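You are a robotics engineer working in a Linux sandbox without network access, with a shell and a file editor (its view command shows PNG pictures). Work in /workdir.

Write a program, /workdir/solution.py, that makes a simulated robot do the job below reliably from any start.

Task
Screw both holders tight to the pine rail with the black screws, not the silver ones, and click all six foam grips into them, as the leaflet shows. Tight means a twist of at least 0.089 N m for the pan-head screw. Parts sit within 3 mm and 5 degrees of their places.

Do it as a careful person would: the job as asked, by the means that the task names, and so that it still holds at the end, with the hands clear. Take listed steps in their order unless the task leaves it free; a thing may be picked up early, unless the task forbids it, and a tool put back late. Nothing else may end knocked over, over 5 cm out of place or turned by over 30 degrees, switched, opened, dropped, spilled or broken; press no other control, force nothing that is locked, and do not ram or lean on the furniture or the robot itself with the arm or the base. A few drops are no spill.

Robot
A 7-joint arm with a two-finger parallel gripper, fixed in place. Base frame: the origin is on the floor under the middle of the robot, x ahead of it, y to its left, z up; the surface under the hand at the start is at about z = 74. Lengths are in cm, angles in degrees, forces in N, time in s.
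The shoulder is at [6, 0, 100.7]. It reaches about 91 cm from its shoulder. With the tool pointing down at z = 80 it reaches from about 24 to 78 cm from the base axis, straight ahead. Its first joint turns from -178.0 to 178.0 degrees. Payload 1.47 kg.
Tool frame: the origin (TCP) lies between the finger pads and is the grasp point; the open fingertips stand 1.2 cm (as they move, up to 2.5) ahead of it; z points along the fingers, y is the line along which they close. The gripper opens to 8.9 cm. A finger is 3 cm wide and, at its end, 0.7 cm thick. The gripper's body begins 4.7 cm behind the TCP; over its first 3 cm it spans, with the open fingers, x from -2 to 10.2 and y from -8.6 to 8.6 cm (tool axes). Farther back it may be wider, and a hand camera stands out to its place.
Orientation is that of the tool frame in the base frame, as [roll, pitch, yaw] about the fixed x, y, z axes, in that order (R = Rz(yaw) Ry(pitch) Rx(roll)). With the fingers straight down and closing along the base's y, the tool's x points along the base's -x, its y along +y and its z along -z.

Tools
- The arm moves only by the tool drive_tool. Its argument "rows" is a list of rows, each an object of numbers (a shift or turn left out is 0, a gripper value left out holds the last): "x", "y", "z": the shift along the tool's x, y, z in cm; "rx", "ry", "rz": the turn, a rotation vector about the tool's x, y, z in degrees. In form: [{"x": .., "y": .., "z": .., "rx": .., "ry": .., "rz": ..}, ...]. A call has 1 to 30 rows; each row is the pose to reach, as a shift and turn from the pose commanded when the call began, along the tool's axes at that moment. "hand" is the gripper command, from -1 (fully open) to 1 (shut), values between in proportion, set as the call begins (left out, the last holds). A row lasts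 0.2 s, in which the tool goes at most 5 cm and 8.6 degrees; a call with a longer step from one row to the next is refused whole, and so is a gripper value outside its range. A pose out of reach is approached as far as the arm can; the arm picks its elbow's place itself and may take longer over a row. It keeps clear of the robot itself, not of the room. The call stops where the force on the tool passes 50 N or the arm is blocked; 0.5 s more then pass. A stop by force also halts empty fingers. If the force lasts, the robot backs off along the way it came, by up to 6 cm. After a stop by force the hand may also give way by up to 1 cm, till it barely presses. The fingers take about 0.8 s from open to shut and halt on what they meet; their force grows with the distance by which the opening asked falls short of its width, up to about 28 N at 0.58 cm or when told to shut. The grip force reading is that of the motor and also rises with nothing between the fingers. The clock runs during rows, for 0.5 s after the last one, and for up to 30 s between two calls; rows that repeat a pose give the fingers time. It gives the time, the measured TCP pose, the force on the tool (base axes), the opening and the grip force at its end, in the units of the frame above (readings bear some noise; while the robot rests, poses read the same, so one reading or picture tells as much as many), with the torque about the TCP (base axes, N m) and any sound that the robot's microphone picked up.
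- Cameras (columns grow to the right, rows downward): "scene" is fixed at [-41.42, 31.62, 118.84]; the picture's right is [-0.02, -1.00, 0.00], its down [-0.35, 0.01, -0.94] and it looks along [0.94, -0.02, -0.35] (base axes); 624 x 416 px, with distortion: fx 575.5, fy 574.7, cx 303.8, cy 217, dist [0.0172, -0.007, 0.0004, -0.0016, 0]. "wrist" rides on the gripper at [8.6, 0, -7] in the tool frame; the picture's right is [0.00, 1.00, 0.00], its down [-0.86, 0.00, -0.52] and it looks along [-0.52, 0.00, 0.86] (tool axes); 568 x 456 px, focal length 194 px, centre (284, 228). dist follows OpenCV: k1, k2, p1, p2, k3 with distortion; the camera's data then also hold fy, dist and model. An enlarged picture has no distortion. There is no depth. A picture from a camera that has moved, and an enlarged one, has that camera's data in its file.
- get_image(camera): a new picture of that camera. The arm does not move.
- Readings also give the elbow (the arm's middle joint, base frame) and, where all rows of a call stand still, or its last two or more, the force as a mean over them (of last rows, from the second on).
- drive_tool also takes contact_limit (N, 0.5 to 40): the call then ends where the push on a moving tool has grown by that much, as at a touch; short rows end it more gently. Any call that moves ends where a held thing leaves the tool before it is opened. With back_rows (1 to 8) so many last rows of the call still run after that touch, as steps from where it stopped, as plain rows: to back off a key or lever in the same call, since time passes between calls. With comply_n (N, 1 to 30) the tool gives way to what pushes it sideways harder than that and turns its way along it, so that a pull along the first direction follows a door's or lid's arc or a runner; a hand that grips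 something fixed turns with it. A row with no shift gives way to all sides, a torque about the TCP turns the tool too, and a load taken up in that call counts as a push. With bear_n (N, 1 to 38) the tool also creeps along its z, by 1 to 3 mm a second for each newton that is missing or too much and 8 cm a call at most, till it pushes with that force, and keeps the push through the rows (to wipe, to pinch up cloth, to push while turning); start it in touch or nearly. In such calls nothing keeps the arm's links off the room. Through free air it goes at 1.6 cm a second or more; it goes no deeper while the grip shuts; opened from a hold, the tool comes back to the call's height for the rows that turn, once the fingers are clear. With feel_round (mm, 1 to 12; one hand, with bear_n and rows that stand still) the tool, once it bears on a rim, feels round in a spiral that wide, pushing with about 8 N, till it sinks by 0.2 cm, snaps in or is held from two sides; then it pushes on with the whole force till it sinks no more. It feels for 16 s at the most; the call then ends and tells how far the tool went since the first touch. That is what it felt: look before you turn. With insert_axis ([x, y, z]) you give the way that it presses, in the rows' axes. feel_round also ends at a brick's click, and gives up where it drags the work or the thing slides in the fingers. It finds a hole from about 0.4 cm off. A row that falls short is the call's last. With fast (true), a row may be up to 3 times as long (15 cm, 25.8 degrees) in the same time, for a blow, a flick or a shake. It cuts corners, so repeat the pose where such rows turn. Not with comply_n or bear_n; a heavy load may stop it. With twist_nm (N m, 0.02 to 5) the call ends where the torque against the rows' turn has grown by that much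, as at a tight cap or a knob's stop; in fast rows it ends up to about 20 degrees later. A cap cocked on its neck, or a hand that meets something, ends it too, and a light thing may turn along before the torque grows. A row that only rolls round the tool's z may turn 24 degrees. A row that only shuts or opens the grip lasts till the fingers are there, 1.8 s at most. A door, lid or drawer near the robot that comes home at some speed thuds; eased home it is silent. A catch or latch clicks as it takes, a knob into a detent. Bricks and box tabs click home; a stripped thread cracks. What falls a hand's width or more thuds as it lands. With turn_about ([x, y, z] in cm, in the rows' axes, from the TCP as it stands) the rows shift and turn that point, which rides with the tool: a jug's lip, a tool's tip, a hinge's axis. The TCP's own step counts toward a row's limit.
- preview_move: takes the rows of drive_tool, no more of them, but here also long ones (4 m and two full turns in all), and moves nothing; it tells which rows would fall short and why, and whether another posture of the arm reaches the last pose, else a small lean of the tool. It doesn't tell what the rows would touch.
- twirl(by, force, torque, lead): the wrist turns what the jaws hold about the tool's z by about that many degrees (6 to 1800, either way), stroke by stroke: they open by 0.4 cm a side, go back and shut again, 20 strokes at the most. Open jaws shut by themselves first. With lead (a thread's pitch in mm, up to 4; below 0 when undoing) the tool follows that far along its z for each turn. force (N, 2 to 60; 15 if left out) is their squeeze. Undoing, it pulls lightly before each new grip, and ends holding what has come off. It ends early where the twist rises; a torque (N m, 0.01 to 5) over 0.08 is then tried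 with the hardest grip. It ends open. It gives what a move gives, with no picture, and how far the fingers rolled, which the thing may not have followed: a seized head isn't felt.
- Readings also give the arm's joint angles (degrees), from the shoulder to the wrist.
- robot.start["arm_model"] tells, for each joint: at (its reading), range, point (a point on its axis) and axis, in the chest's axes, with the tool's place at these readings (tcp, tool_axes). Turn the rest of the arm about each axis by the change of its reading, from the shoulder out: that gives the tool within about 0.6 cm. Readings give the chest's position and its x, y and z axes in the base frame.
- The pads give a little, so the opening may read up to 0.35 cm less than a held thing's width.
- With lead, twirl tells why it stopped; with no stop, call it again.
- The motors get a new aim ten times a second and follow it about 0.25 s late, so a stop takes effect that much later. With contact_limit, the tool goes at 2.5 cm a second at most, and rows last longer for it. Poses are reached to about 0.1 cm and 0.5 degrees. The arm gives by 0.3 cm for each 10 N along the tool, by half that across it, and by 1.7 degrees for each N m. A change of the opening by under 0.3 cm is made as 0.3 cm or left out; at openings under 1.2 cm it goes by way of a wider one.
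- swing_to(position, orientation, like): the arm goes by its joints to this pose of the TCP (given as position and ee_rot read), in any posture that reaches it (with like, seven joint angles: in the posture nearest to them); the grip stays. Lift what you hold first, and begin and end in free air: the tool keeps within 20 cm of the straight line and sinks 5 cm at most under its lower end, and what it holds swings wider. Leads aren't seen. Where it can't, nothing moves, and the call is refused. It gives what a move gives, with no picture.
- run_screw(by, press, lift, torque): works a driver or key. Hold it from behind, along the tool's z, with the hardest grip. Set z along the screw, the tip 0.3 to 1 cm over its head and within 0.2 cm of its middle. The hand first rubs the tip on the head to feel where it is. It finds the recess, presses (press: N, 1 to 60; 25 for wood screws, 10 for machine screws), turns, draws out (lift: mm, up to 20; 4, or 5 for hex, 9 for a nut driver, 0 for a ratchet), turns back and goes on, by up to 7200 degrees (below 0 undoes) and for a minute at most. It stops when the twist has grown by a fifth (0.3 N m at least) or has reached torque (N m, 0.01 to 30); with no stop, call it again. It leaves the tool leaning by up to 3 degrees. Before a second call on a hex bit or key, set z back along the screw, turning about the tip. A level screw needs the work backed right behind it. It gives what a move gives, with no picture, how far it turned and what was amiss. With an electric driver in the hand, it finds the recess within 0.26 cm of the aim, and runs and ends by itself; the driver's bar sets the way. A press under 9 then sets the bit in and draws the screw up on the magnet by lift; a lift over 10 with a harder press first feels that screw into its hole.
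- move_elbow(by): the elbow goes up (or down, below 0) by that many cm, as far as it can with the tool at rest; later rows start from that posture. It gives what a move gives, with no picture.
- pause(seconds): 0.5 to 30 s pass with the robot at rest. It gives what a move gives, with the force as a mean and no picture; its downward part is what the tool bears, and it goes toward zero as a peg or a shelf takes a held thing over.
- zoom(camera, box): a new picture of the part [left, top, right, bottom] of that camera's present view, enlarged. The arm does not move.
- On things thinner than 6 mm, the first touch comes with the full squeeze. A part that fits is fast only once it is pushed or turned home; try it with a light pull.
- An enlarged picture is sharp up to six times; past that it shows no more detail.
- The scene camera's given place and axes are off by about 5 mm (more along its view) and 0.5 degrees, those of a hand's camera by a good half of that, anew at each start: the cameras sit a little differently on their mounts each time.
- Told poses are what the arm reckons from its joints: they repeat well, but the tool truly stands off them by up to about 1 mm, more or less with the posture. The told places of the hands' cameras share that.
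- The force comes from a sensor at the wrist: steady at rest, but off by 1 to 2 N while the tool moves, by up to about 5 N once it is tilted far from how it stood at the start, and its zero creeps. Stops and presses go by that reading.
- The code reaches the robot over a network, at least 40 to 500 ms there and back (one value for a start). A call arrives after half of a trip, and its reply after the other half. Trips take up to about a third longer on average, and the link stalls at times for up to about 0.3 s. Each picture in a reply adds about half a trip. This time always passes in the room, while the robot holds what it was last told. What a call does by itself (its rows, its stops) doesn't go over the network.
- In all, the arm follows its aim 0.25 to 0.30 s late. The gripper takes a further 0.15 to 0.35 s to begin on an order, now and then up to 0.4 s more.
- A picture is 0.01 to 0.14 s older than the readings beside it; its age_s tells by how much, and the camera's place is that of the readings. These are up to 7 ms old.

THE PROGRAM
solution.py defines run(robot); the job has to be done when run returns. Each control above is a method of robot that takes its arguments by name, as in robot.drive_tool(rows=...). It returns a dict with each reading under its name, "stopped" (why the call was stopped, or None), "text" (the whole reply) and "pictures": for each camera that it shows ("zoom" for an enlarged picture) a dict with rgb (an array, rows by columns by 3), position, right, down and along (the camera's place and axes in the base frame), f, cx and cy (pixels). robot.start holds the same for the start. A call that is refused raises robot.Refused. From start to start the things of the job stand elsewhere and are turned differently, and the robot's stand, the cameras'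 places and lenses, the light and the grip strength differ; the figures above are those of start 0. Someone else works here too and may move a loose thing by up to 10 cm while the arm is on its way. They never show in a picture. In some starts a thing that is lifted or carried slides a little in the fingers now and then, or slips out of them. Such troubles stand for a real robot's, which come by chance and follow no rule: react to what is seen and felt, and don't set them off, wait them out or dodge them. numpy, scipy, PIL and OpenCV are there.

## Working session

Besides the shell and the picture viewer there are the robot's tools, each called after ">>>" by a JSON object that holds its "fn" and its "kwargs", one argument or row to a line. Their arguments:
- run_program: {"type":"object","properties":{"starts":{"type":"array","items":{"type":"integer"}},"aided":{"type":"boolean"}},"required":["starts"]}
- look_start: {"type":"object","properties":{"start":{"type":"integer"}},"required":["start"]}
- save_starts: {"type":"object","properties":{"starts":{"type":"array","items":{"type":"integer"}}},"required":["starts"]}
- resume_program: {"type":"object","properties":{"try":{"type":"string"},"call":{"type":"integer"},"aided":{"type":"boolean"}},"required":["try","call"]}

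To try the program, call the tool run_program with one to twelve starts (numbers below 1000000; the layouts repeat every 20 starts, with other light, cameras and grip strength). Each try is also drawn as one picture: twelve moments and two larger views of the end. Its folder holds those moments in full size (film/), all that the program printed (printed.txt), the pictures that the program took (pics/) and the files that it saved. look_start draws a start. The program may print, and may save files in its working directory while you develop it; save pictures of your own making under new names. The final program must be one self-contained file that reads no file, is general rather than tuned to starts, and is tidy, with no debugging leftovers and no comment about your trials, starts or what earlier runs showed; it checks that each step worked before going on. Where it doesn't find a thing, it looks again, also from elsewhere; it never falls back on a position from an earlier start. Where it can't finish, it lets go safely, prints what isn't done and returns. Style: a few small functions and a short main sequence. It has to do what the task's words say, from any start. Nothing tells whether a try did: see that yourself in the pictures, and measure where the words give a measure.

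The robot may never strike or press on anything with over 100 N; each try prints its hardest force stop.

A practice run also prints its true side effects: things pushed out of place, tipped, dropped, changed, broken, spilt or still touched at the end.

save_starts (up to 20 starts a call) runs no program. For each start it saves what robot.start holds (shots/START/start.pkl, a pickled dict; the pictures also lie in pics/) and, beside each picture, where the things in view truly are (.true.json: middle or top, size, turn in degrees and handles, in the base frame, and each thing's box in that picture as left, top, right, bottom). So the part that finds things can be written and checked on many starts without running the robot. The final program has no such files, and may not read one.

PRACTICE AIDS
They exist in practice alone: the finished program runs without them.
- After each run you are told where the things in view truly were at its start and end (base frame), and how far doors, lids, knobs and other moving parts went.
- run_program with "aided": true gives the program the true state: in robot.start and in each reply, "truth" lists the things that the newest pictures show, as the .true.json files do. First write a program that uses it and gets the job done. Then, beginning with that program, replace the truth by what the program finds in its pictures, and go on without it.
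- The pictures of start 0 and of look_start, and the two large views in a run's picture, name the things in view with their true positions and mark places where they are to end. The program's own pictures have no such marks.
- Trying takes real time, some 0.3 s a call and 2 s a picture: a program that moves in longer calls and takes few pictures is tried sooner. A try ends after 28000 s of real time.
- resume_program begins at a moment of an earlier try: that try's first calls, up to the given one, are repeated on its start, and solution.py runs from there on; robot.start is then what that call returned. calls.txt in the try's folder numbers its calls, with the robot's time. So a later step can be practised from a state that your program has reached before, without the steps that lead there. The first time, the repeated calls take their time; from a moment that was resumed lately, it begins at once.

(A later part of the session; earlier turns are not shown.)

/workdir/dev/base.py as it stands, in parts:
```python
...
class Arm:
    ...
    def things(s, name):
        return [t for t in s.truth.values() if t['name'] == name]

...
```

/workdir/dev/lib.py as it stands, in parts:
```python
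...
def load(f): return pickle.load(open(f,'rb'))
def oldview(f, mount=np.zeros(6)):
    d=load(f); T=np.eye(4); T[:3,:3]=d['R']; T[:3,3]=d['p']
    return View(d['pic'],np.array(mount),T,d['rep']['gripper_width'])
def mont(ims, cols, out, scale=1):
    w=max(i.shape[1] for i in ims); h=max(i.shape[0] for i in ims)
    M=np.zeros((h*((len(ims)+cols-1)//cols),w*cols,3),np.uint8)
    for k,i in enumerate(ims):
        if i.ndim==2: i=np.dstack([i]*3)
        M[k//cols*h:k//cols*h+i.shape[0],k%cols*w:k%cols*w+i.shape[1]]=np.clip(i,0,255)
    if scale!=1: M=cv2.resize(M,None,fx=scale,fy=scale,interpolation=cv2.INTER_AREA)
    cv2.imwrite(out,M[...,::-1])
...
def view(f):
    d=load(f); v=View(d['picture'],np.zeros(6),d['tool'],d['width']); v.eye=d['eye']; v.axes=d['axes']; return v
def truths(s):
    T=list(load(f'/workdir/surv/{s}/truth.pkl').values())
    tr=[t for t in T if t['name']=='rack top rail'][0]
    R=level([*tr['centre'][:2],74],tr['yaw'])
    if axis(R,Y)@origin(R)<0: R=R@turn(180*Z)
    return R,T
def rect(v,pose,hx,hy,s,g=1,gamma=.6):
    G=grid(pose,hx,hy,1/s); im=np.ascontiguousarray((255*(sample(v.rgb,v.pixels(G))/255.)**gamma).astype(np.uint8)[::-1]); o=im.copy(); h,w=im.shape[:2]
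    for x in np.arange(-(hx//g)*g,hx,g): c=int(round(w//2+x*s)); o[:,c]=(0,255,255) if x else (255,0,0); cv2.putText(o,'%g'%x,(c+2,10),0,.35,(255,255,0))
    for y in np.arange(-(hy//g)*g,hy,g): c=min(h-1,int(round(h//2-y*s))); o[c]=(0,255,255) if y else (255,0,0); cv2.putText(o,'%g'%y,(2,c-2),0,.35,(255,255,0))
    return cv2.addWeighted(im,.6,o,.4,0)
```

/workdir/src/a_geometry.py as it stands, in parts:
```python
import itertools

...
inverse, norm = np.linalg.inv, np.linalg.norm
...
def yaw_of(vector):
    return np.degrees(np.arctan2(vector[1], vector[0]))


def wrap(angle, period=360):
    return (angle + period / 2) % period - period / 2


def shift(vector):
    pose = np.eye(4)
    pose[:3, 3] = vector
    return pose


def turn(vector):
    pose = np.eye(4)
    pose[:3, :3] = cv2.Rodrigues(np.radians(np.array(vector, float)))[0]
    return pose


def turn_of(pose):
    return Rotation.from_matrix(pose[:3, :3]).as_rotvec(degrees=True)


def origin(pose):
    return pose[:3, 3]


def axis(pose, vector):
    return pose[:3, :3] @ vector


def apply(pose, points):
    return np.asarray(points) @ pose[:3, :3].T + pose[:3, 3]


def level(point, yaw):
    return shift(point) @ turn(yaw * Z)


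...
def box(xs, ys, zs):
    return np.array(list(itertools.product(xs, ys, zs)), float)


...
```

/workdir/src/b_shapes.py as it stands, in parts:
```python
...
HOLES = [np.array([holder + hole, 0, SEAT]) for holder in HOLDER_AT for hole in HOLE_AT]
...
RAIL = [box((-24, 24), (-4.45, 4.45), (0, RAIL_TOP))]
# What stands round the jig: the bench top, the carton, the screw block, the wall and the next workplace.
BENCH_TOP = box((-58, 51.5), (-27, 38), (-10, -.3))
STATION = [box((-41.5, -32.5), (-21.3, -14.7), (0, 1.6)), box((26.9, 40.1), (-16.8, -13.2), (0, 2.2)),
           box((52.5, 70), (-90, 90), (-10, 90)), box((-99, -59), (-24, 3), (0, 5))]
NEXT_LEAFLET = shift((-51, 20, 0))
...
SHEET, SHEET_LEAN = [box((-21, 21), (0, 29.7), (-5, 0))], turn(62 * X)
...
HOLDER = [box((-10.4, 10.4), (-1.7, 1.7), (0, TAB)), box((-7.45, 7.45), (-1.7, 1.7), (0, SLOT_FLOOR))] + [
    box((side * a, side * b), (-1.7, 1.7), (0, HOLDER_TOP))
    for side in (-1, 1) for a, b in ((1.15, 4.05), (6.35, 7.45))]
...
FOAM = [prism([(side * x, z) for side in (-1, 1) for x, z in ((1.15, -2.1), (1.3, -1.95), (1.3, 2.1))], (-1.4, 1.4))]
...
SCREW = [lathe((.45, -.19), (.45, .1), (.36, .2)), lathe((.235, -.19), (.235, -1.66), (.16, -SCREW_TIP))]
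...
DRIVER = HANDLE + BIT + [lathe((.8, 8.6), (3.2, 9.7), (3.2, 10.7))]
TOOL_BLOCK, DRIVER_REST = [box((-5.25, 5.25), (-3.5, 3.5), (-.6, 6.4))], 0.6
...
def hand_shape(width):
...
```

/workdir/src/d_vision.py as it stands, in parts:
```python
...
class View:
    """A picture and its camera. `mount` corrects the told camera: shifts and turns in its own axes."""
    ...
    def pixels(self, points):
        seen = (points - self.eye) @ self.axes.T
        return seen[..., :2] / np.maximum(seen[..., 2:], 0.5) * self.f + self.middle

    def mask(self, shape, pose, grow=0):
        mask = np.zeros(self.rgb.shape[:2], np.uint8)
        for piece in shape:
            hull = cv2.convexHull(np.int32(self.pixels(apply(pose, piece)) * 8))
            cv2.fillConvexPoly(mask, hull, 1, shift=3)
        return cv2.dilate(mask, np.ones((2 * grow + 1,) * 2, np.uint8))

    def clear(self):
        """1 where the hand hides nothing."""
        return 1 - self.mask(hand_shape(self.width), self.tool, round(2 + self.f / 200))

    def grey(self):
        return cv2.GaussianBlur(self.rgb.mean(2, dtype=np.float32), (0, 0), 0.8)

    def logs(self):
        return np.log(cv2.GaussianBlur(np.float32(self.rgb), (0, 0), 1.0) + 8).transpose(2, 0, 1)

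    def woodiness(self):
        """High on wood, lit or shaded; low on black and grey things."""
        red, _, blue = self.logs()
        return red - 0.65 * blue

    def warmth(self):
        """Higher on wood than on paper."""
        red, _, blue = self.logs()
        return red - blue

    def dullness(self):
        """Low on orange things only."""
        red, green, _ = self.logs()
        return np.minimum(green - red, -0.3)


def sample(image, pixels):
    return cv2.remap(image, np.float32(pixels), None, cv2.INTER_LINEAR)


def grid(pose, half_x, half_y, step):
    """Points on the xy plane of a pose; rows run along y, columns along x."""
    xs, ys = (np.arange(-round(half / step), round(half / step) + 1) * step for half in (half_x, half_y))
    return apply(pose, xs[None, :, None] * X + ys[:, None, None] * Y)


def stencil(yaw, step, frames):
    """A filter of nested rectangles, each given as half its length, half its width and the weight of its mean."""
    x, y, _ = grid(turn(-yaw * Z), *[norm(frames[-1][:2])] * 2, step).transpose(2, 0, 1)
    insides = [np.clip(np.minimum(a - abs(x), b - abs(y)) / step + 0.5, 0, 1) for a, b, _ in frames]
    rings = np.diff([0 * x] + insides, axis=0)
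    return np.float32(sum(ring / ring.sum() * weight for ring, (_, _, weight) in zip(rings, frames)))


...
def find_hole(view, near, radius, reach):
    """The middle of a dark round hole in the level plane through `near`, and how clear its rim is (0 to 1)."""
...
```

View /workdir/tmp/a.png

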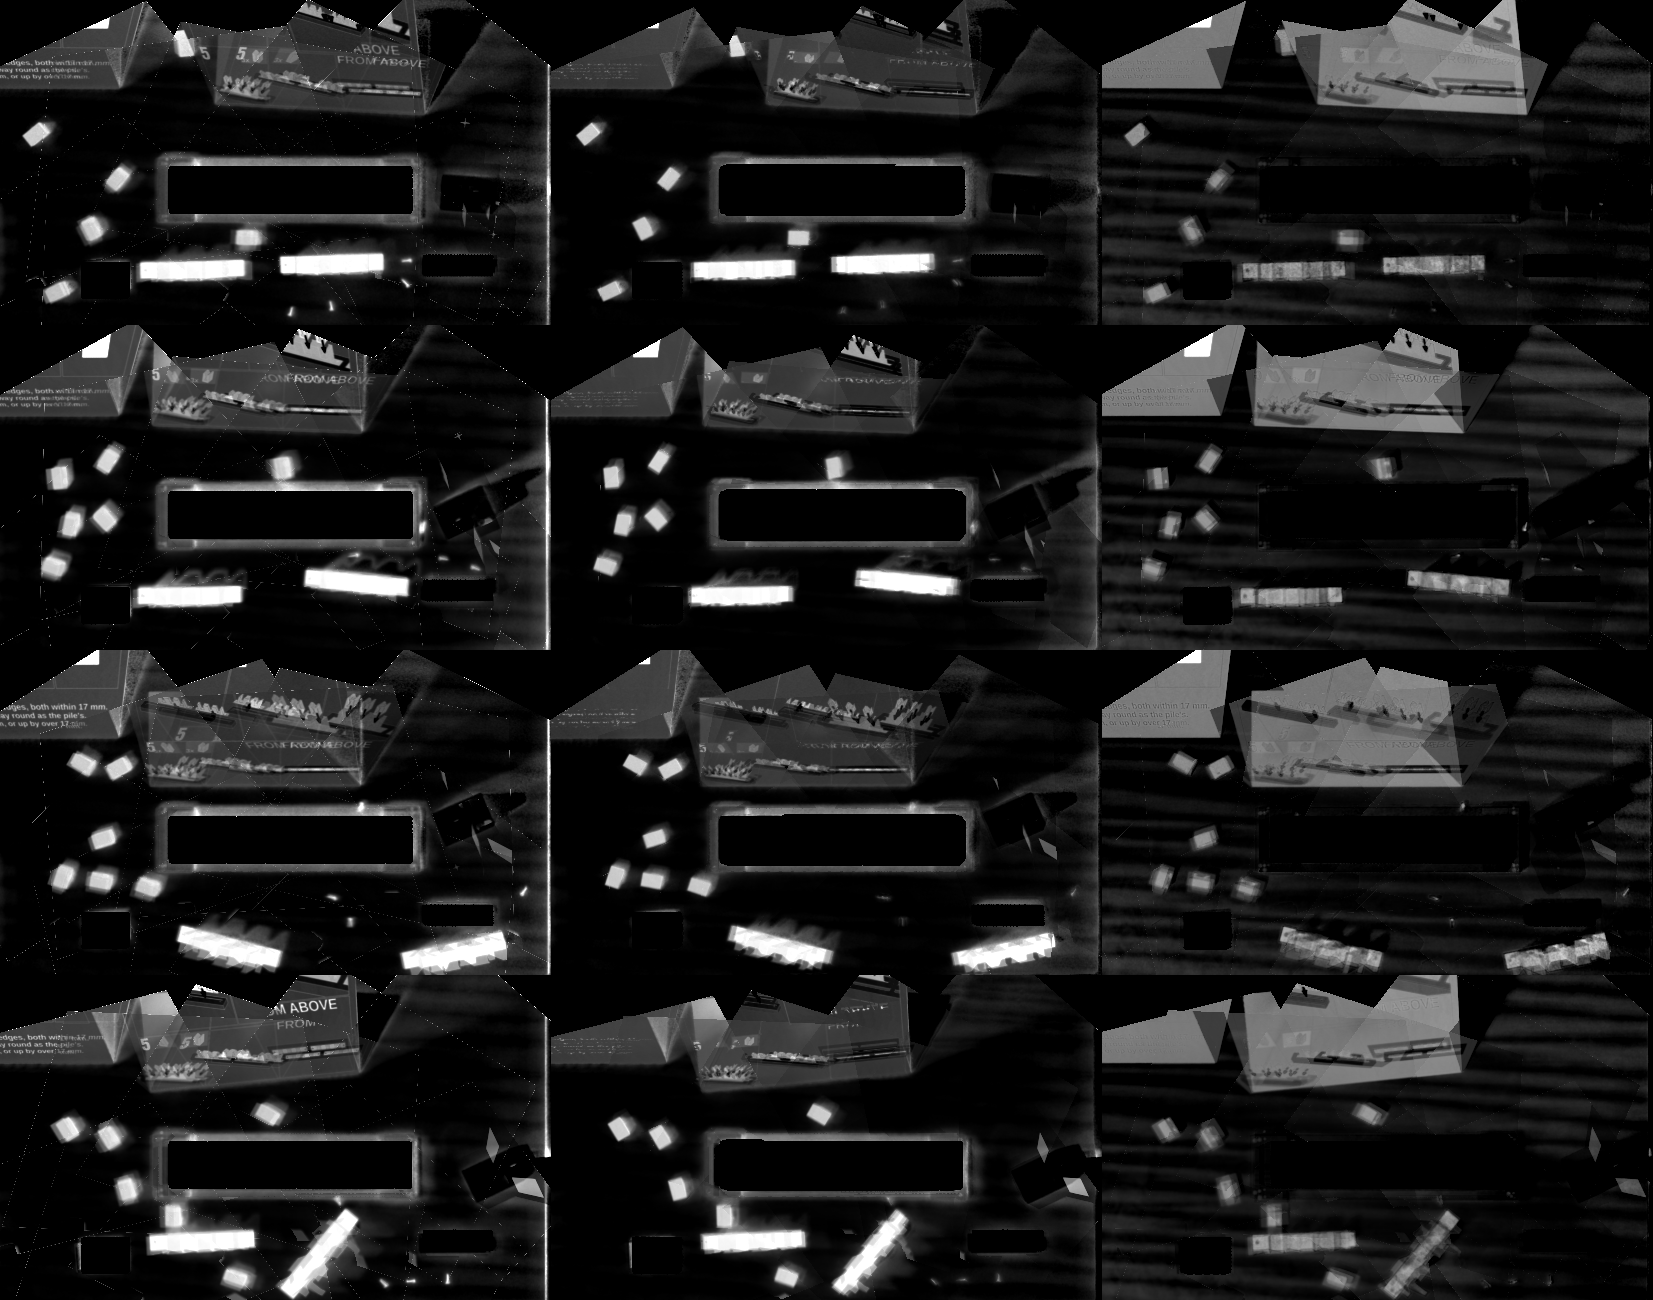

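```bash
cd /workdir && cat > tmp/cal3.py <<'EOF'
exec(open('dev/lib.py').read())
np.set_printoptions(precision=2)
for s in (6,8,9,13,16,17,19,0,11):
    R=load(f's2/{s}/rail.pkl'); obs=[]
    for f in sorted(glob.glob(f's2/{s}/cal*')):
        v=view(f); k=int(f[-5]); h,q=find_hole(v,apply(R,HOLES[k]),.275,1.6); obs.append((k,v,v.pixels(h)))
    def res(x):
        P=R@shift(x[6:9])@turn([0,x[10],x[9]]); o=[]
        for k,v,px in obs:
            w=View(v.picture,x[:6],v.tool,0); p=apply(P,HOLES[k])
            o.append((w.pixels(p)-px)/w.f*norm(p-w.eye)*10)
        return np.r_[np.ravel(o),x[:6]*.2]
    r=least_squares(res,np.zeros(11)); x=r.x; P=R@shift(x[6:9])@turn([0,0,x[9]]); E=inverse(truths(s)[0])@P
    print(s,len(obs),x[:6],'pitch',x[10].round(2),'err',origin(E),turn_of(E)[2].round(2),'res',norm(r.fun[:-6].reshape(-1,2),axis=1))
    pickle.dump((x[:6],P),open(f's2/{s}/fit.pkl','wb'))
ims=[]
for s in (0,6,17):
    v=oldview(f'surv/{s}/view3.pkl',load(f's2/{s}/fit.pkl')[0]); P=load(f's2/{s}/fit.pkl')[1]
    ims+=[rect(v,P@shift([50,-80,-74]),12,20,10,2),rect(v,P@shift([50,-20,0]),6,10,20,1)]
mont(ims,6,'tmp/a.png')
EOF
python tmp/cal3.py
```

```text
6 14 [-0.08 -0.1  -0.23  0.   -0.29 -0.29] pitch 0.17 err [ 0.03  0.1  -0.08] -0.09 res [0.06 0.09 0.06 0.1  0.16 0.14 0.12 0.11 0.17 0.19 0.11 0.23 0.2  0.19]
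8 14 [-0.02 -0.15 -0.69 -0.03  0.18  0.2 ] pitch -0.04 err [-0.06  0.01 -0.02] 0.06 res [0.02 0.1  0.05 0.04 0.08 0.15 0.09 0.2  0.16 0.14 0.08 0.21 0.03 0.08]
9 14 [-0.11  0.13 -0.37  0.04  0.16  0.17] pitch -0.05 err [-0.03 -0.06 -0.  ] 0.01 res [0.01 0.01 0.08 0.04 0.17 0.12 0.01 0.03 0.16 0.12 0.17 0.09 0.13 0.15]
13 14 [-0.18  0.05 -0.67  0.17 -0.07 -0.16] pitch -0.07 err [ 0.    0.06 -0.14] 0.02 res [0.1  0.3  0.21 0.14 0.42 0.35 0.14 0.44 0.32 0.15 0.32 0.31 0.35 0.3 ]
16 14 [ 0.02 -0.28  0.01  0.15  0.28  0.22] pitch 0.1 err [-0.11 -0.03 -0.05] 0.14 res [0.01 0.39 0.28 0.26 1.   0.32 0.8  0.28 0.29 0.15 0.11 0.08 0.17 0.09]
17 14 [-0.06 -0.02  0.08  0.39 -0.3  -0.17] pitch -0.05 err [-0.04  0.   -0.02] -0.02 res [0.05 0.2  0.08 0.06 0.13 0.3  0.19 0.19 0.24 0.04 0.1  0.15 0.19 0.25]
19 14 [ 0.14  0.06  0.07  0.13 -0.11  0.14] pitch -0.12 err [-0.03 -0.03 -0.03] 0.01 res [0.05 0.06 0.08 0.01 0.12 0.03 0.02 0.1  0.1  0.06 0.06 0.02 0.07 0.12]
0 7 [-0.25  0.47  0.05 -0.1   0.23  0.16] pitch -0.24 err [-0.02 -0.07  0.39] -0.03 res [0.05 0.14 0.07 0.04 0.33 0.26 0.1 ]
11 7 [-0.37  0.14  0.12 -0.19 -0.32  0.04] pitch 0.05 err [-0.04  0.03  0.13] -0.02 res [0.04 0.07 0.05 0.04 0.12 0.2  0.11]
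```

View /workdir/tmp/a.png

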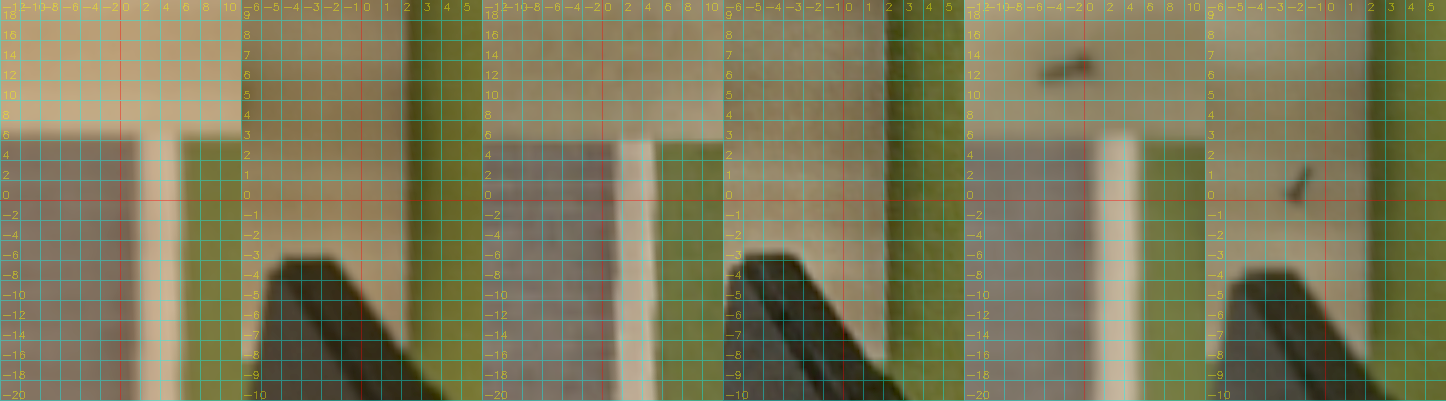

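```bash
cd /workdir && python - <<'EOF'
s=open('src/d_vision.py').read()
a=s.index('    def warmth'); b=s.index('def sample')
s=s[:a]+'''    def dullness(self):
        """Low on orange things only."""
        red, green, _ = self.logs()
        return np.minimum(green - red, -0.3)

    def specks(self):
        """Low on small dark things."""
        size = round(0.04 * self.f) | 1
        return -cv2.morphologyEx(np.log(self.grey() + 8), cv2.MORPH_BLACKHAT, np.ones((size, size)))

    def paper_edges(self):
        """Low where paper begins beyond wood."""
        red, _, blue = self.logs()
        return cv2.filter2D(red - blue, -1, np.float32([[0.25]] * 4 + [[0]] * 7 + [[-0.25]] * 4))


'''+s[b:]
s=s.replace('''        return 1 - self.mask(hand_shape(self.width), self.tool, round(2 + self.f / 200))''','''        return np.pad(1 - self.mask(hand_shape(self.width), self.tool, round(2 + self.f / 200))[2:-2, 2:-2], 2)''')
open('src/d_vision.py','w').write(s)
s=open('src/b_shapes.py').read()
s=s.replace("box((52.5, 70)","box((52.8, 70)").replace("box((-58, 51.5)","box((-58, 52)")
open('src/b_shapes.py','w').write(s)
EOF
cat > src/f_kinds.py <<'EOF'
# ---------------------------------------------------------------- the things of the job

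# How a thing shows from above: low in `tone` by `contrast` at all `heights`, within a stencil of `frames`.
Looks = namedtuple('Looks', 'tone contrast heights step frames turn match')
# `rest` is a thing's pose as it lies on the bench, in a level frame under its middle.
Kind = namedtuple('Kind', 'name shape rest radius looks')

LEAFLETS = Kind('leaflet', SHEET, SHEET_LEAN, 21,
                Looks(View.paper_edges, 0.25, (0,), 0.4, ((21, 0.5, 1), (22, 0.6, 0)), 1, 0.45))
DRIVERS = Kind('driver', DRIVER, shift(DRIVER_REST * Z), 9,
               Looks(View.dullness, 0.4, (12.6, 22.4), 0.25, ((2.2, 2.2, 1), (3, 3, -0.5)), 6, 0.25))
HOLDERS = Kind('holder', HOLDER, np.eye(4), 13,
               Looks(View.woodiness, 0.6, (0.2,), 0.3, ((10.3, 1.6, 1), (10.6, 1.9, 0), (11.6, 2.9, -0.6)), 2, 0.55))
FOAMS = Kind('foam grip', FOAM, shift(1.3 * Z) @ turn(90 * Y), 4,
             Looks(View.woodiness, 0.45, (0.3, 2.4), 0.2, ((2, 1.3, 1), (2.3, 1.6, 0), (3, 2.3, -0.7)), 6, 0.45))
SCREWS = Kind('screw', SCREW, shift((0.6, 0, 0.47)) @ turn(81 * Y), 2.2,
              Looks(View.specks, 0.9, (0.35,), 0.125, ((0.9, 0.25, 1), (1.3, 0.6, 0), (1.8, 0.9, -1)), 15, 0.25))


class Part:
    """A thing of the job, where it was last seen."""

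    def __init__(self, kind, pose):
        self.kind, self.pose = kind, pose


def search(views, rail, kind, known):
    """Poses at which the views seem to show a thing of this kind among the known things, the best first."""
    looks = kind.looks
    points = np.float32(grid(rail @ shift((-3.5, 5.5, 0)), 54.5, 32.2, looks.step))
    total = count = 0
    for view in views:
        shown, tone = view.clear(), looks.tone(view)
        for shape, pose in known:
            shown &= ~view.mask(shape, pose, 1)
        layers = [view.pixels(points + height * Z) for height in looks.heights]
        seen = np.min([sample(shown, pixels) for pixels in layers], 0)
        tones = np.max([sample(tone, pixels) for pixels in layers], 0)
        if seen.any():
            total += seen * np.clip((np.percentile(tones[seen > 0], 65) - tones) / looks.contrast, 0, 1)
            count += seen
    yaws, plan = range(-90, 90, looks.turn), np.float32(total / np.maximum(count, 1))
    scores = np.array([cv2.filter2D(plan, -1, stencil(yaw, looks.step, looks.frames), borderType=cv2.BORDER_CONSTANT)
                       for yaw in yaws])
    best, found = scores.max(0), []
    while best.max() > looks.match:
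        row, column = np.unravel_index(best.argmax(), best.shape)
        spot = level(points[row, column], yaw_of(axis(rail, X)) + yaws[scores[:, row, column].argmax()])
        found.append(spot @ kind.rest)
        SCORES.append(best.max())
        length, width, _ = looks.frames[0]
        best[(abs(apply(inverse(spot), points)[..., :2]) < (length + width + .6, 1.5 * width + .6)).all(2)] = 0
    return found


EOF
sed -i 's/^import itertools/import itertools\nfrom collections import namedtuple/' src/a_geometry.py
echo "SCORES=[]" >> dev/lib.py; echo "SCORES=[]" >> dev/dbg.py
cat > tmp/ts.py <<'EOF'
exec(open('dev/lib.py').read())
N={'leaflet':'leaflet','driver':'electric cross screwdriver','holder':'three-slot holder','foam grip':'foam grip','screw':'pan-head screw'}
for s in (6,8,9,13,16,17,19,0,11):
    R,T=truths(s); m,rail=load(f's2/{s}/fit.pkl')
    def V(n): d=load(f's2/{s}/{n}.pkl'); return View(d['picture'],m,d['tool'],d['width'])
    vs=[V(f'over{k}') for k in range(10)]
    known=[(RAIL+STATION[:2],rail),(SHEET,rail@NEXT_LEAFLET@SHEET_LEAN)]
    print('--',s,end=' ')
    for kind,n in ((LEAFLETS,1),(DRIVERS,1),(HOLDERS,2),(FOAMS,6),(SCREWS,4)):
        SCORES.clear(); t0=time.time()
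        F=search(vs+[V('wide')]*(kind is DRIVERS),rail,kind,known)
        tr=[t for t in T if t['name']==N[kind.name]]; good=[]; bad=[]; err=[0]; yerr=[0]
        for P,q in zip(F,SCORES):
            S=P@inverse(kind.rest); c=apply(S,[0,9.65*(kind is LEAFLETS),0])
            t=min(tr,key=lambda t:norm((t['centre']-c)[:2])) if tr else None
            if t and norm((t['centre']-c)[:2])<1.5: good.append(int(q*100)); err.append(norm((t['centre']-c)[:2])); yerr.append(abs(wrap(t['yaw']-yaw_of(axis(S,X)),90 if kind is DRIVERS else 180)))
            else: bad.append((int(q*100),*apply(inverse(rail),c)[:2].round().astype(int).tolist()))
        print(kind.name[:4],good,'%.1f/%d'%(max(err),max(yerr)),len(bad),bad[:5 if kind is SCREWS else 1] or '',end='\n    ' if kind is FOAMS else '; ')
        known+=[(kind.shape+TOOL_BLOCK*(kind is DRIVERS),P) for P in F[:n]]
    print(round(time.time()-t0,1))
EOF
python tmp/ts.py
```

```text
-- 6 leaf [76] 0.7/0 3 [(60, -9, -8)]; driv [72] 0.2/3 0 ; hold [85, 82] 0.2/0 0 ; foam [86, 85, 85, 85, 80, 74] 0.9/82 0 
    scre [86, 85, 84, 79] 0.2/67 33 [(72, -32, -19), (56, 42, -4), (54, -19, 5), (47, 28, 17), (46, -6, -9)]; 0.9
-- 8 leaf [] 0.0/0 8 [(82, -6, 27)]; driv [68] 0.1/0 0 ; hold [87, 81] 0.3/0 0 ; foam [86, 84, 82, 81, 81, 73] 0.2/5 4 [(51, 0, 6)]
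    scre [89, 89, 76, 42, 35, 33] 1.4/66 78 [(73, 29, -13), (73, 15, 18), (72, -33, -14), (69, 21, 5), (68, -32, -19)]; 1.5
-- 9 leaf [75] 0.3/0 2 [(51, 28, 18)]; driv [70] 0.1/1 0 ; hold [74, 69] 0.3/0 0 ; foam [84, 83, 82, 81, 81, 80] 0.2/4 4 [(55, 15, 6)]
    scre [91, 86, 85, 45] 0.4/72 38 [(73, -32, -19), (70, 15, 12), (66, 41, -15), (54, -32, -17), (50, 29, -13)]; 0.9
-- 13 leaf [86] 0.2/0 2 [(53, 7, 16)]; driv [78] 0.2/2 0 ; hold [77, 77] 0.1/0 0 ; foam [84, 83, 82, 78, 76, 65] 0.3/3 4 [(51, -17, 6)]
    scre [90, 83, 82, 81] 0.2/60 48 [(73, -32, -19), (62, 45, 8), (61, 41, -15), (57, 31, -13), (55, -19, 5)]; 1.1
-- 16 leaf [69] 0.5/0 2 [(52, 1, 16)]; driv [54] 0.2/1 0 ; hold [79, 76] 0.2/1 0 ; foam [84, 83, 83, 83, 81, 79] 0.2/3 1 [(50, -18, 6)]
    scre [85, 83, 81, 80] 0.2/64 31 [(75, -32, -19), (58, -32, -17), (52, -48, -7), (49, -19, 5), (44, -19, -5)]; 0.9
-- 17 leaf [73] 0.3/0 1 [(48, -29, 24)]; driv [62] 0.2/2 0 ; hold [78, 78] 0.2/0 0 ; foam [83, 83, 83, 82, 81, 74] 0.3/2 4 [(55, -26, 29)]
    scre [87, 87, 81, 79] 0.3/66 45 [(68, -32, -19), (59, 16, 23), (59, 41, -15), (57, -19, 5), (55, 29, -13)]; 1.0
-- 19 leaf [75] 0.8/0 0 ; driv [59] 0.1/1 0 ; hold [74, 73] 0.6/0 0 ; foam [85, 84, 83, 82, 82, 81] 0.3/2 2 [(49, 26, 1)]
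    scre [85, 85, 81, 76] 0.2/61 27 [(65, -32, -19), (61, -32, -17), (60, -14, -18), (58, -18, 5), (57, -24, -11)]; 0.8
-- 0 leaf [68] 1.0/0 2 [(51, 1, 16)]; driv [79] 0.4/0 0 ; hold [81, 79] 0.3/0 0 ; foam [86, 85, 82, 82, 82, 82] 0.2/1 1 [(47, -18, 6)]
    scre [81, 80, 77, 57] 0.3/84 29 [(69, -32, -19), (55, 27, 22), (54, -19, 5), (48, -32, -17), (47, -19, 19)]; 0.8
-- 11 leaf [76] 0.3/0 1 [(47, -8, -7)]; driv [49] 0.4/1 0 ; hold [81, 76] 0.2/1 0 ; foam [82, 81, 81, 80, 79, 67] 0.2/2 4 [(65, -25, 30)]
    scre [88, 87, 82, 65] 0.2/75 33 [(70, -32, -19), (62, -20, -11), (58, -19, 5), (57, -7, -22), (55, -20, -9)]; 0.9
```

```bash
cd /workdir && cat > tmp/t.py <<'EOF'
exec(open('dev/lib.py').read())
ims=[]
for s,p in ((8,(27.5,-2)),(9,(14,6.5)),(11,(11,-7)),(0,(25.5,-7.3))):
    m,rail=load(f's2/{s}/fit.pkl')
    def V(n): d=load(f's2/{s}/{n}.pkl'); return View(d['picture'],m,d['tool'],d['width'])
    for k in (0,1,8,9):
        v=V(f'over{k}'); G=grid(rail@shift([*p,.5]),4,4,.04); px=v.pixels(G)
        ims.append((255*(sample(v.rgb,px)/255.)**.55)[::-1]); w=sample(v.woodiness(),px); ims.append((255+(w-np.percentile(v.woodiness(),70))*280)[::-1])
mont(ims,8,'tmp/a.png')
EOF
python tmp/t.py
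```

```text
(no output)
```

View /workdir/tmp/a.png

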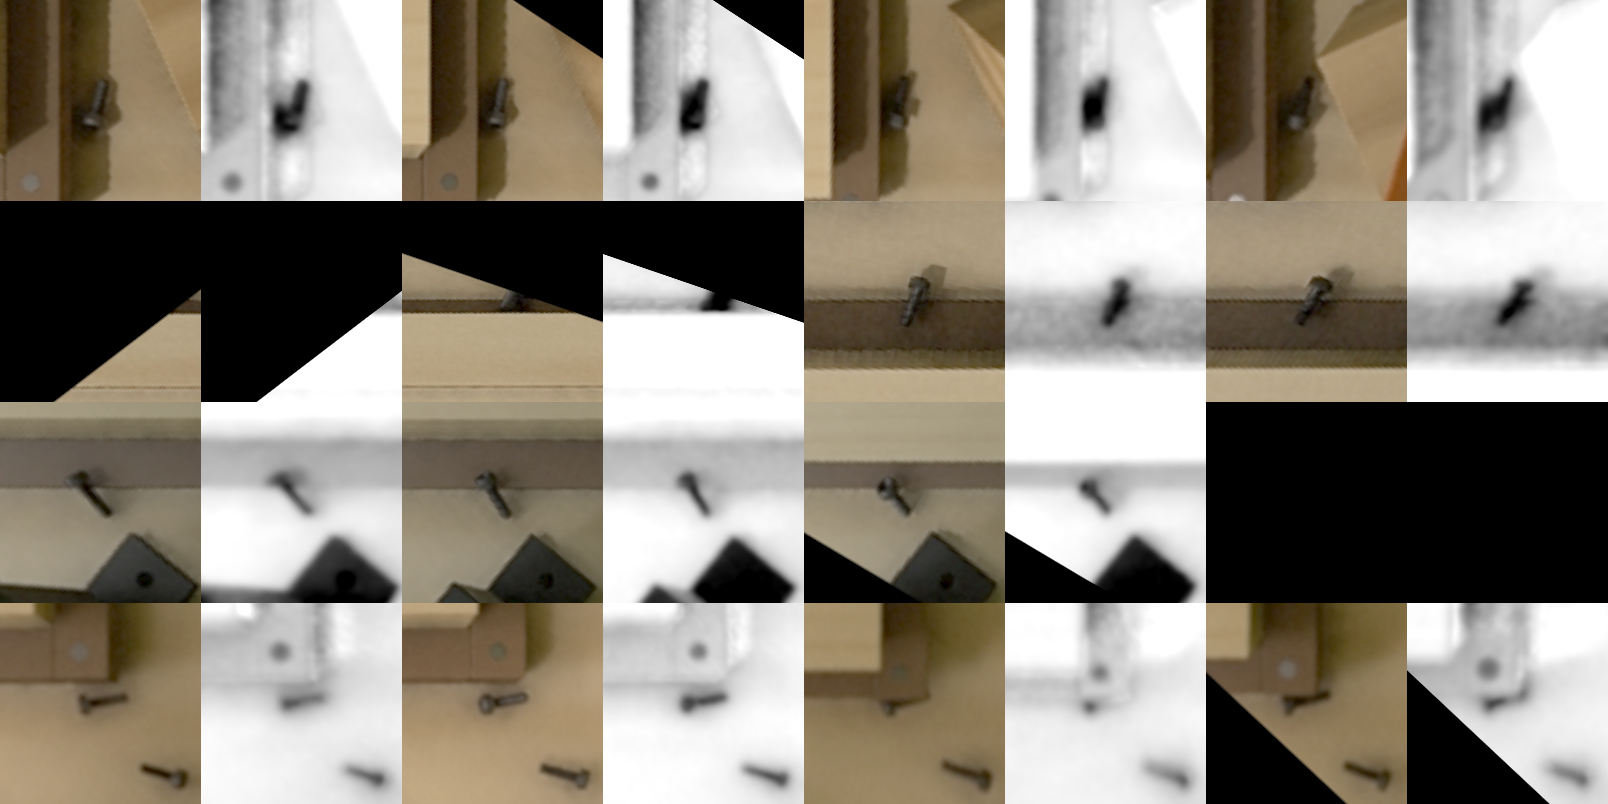

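```bash
cd /workdir && sed -i 's/cv2.morphologyEx(np.log(self.grey() + 8), cv2.MORPH_BLACKHAT, np.ones((size/cv2.morphologyEx(self.woodiness(), cv2.MORPH_BLACKHAT, np.ones((size/' src/d_vision.py && sed -i 's/View.specks, 0.9/View.specks, 0.35/; s/15, 0.25))/15, 0.2))/' src/f_kinds.py && sed -i "s/(kind is DRIVERS),rail,kind,known)/(kind is DRIVERS),rail,kind,known+[(JIG,rail)]*(kind is not SCREWS))/" tmp/ts.py && python tmp/ts.py | sed 's/leaf.*hold/hold/'
```

```text
-- 6 hold [85, 82] 0.2/0 0 ; foam [85, 85, 85, 85, 79, 74] 0.9/82 0 
    scre [85, 84, 81, 79] 0.2/67 20 [(64, -32, -19), (55, -19, 5), (41, -32, -17), (36, -19, -5), (34, 28, 26)]; 0.7
-- 8 hold [86, 81] 0.3/0 0 ; foam [86, 83, 82, 81, 81, 78] 0.2/5 0 
    scre [91, 89, 75, 72] 0.2/83 47 [(68, -32, -19), (63, -18, 5), (62, 18, 5), (55, -32, -17), (53, 21, 5)]; 1.0
-- 9 hold [74, 69] 0.3/0 0 ; foam [83, 83, 82, 81, 81, 80] 0.2/4 1 [(51, -27, 27)]
    scre [90, 89, 87, 71] 0.1/68 29 [(58, -32, -19), (55, -19, 5), (45, 15, 17), (45, 41, -15), (44, -34, -14)]; 0.8
-- 13 hold [77, 76] 0.1/0 0 ; foam [83, 83, 82, 77, 75, 70] 1.0/3 0 
    scre [87, 87, 87, 85] 0.2/60 40 [(60, -18, 5), (58, -32, -19), (51, -32, -17), (51, 25, 3), (49, -33, -14)]; 0.9
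-- 16 hold [78, 75] 0.2/1 0 ; foam [84, 83, 82, 82, 81, 79] 0.2/3 0 
    scre [89, 86, 85, 83] 0.2/64 23 [(68, -32, -19), (58, -32, -17), (54, -19, 5), (53, -33, -14), (42, -21, 5)]; 0.7
-- 17 hold [78, 77] 0.2/1 0 ; foam [83, 83, 83, 82, 81, 74] 0.3/2 1 [(55, -26, 29)]
    scre [87, 84, 84, 75] 0.3/66 32 [(58, -32, -19), (56, -19, 5), (49, -34, -14), (45, -32, -17), (38, 16, 23)]; 0.8
-- 19 hold [75, 74] 0.6/0 0 ; foam [85, 84, 83, 82, 81, 81] 0.3/2 0 
    scre [85, 85, 83, 82] 0.2/61 27 [(56, -18, 5), (56, -32, -19), (51, -32, -17), (39, 24, 32), (35, 24, 3)]; 0.8
-- 0 hold [81, 79] 0.3/0 0 ; foam [86, 84, 82, 82, 81, 81] 0.2/1 0 
    scre [77, 72, 71, 59] 0.3/84 17 [(59, -32, -19), (53, -19, 5), (44, -32, -17), (36, -22, 5), (35, -33, -14)]; 0.6
-- 11 hold [81, 75] 0.2/1 0 ; foam [81, 81, 81, 80, 78, 68] 0.2/2 2 [(65, -25, 30)]
    scre [88, 88, 84, 73] 0.2/66 21 [(58, -32, -19), (56, -19, 5), (52, -32, -17), (44, 24, 3), (44, 25, 1)]; 0.7
```

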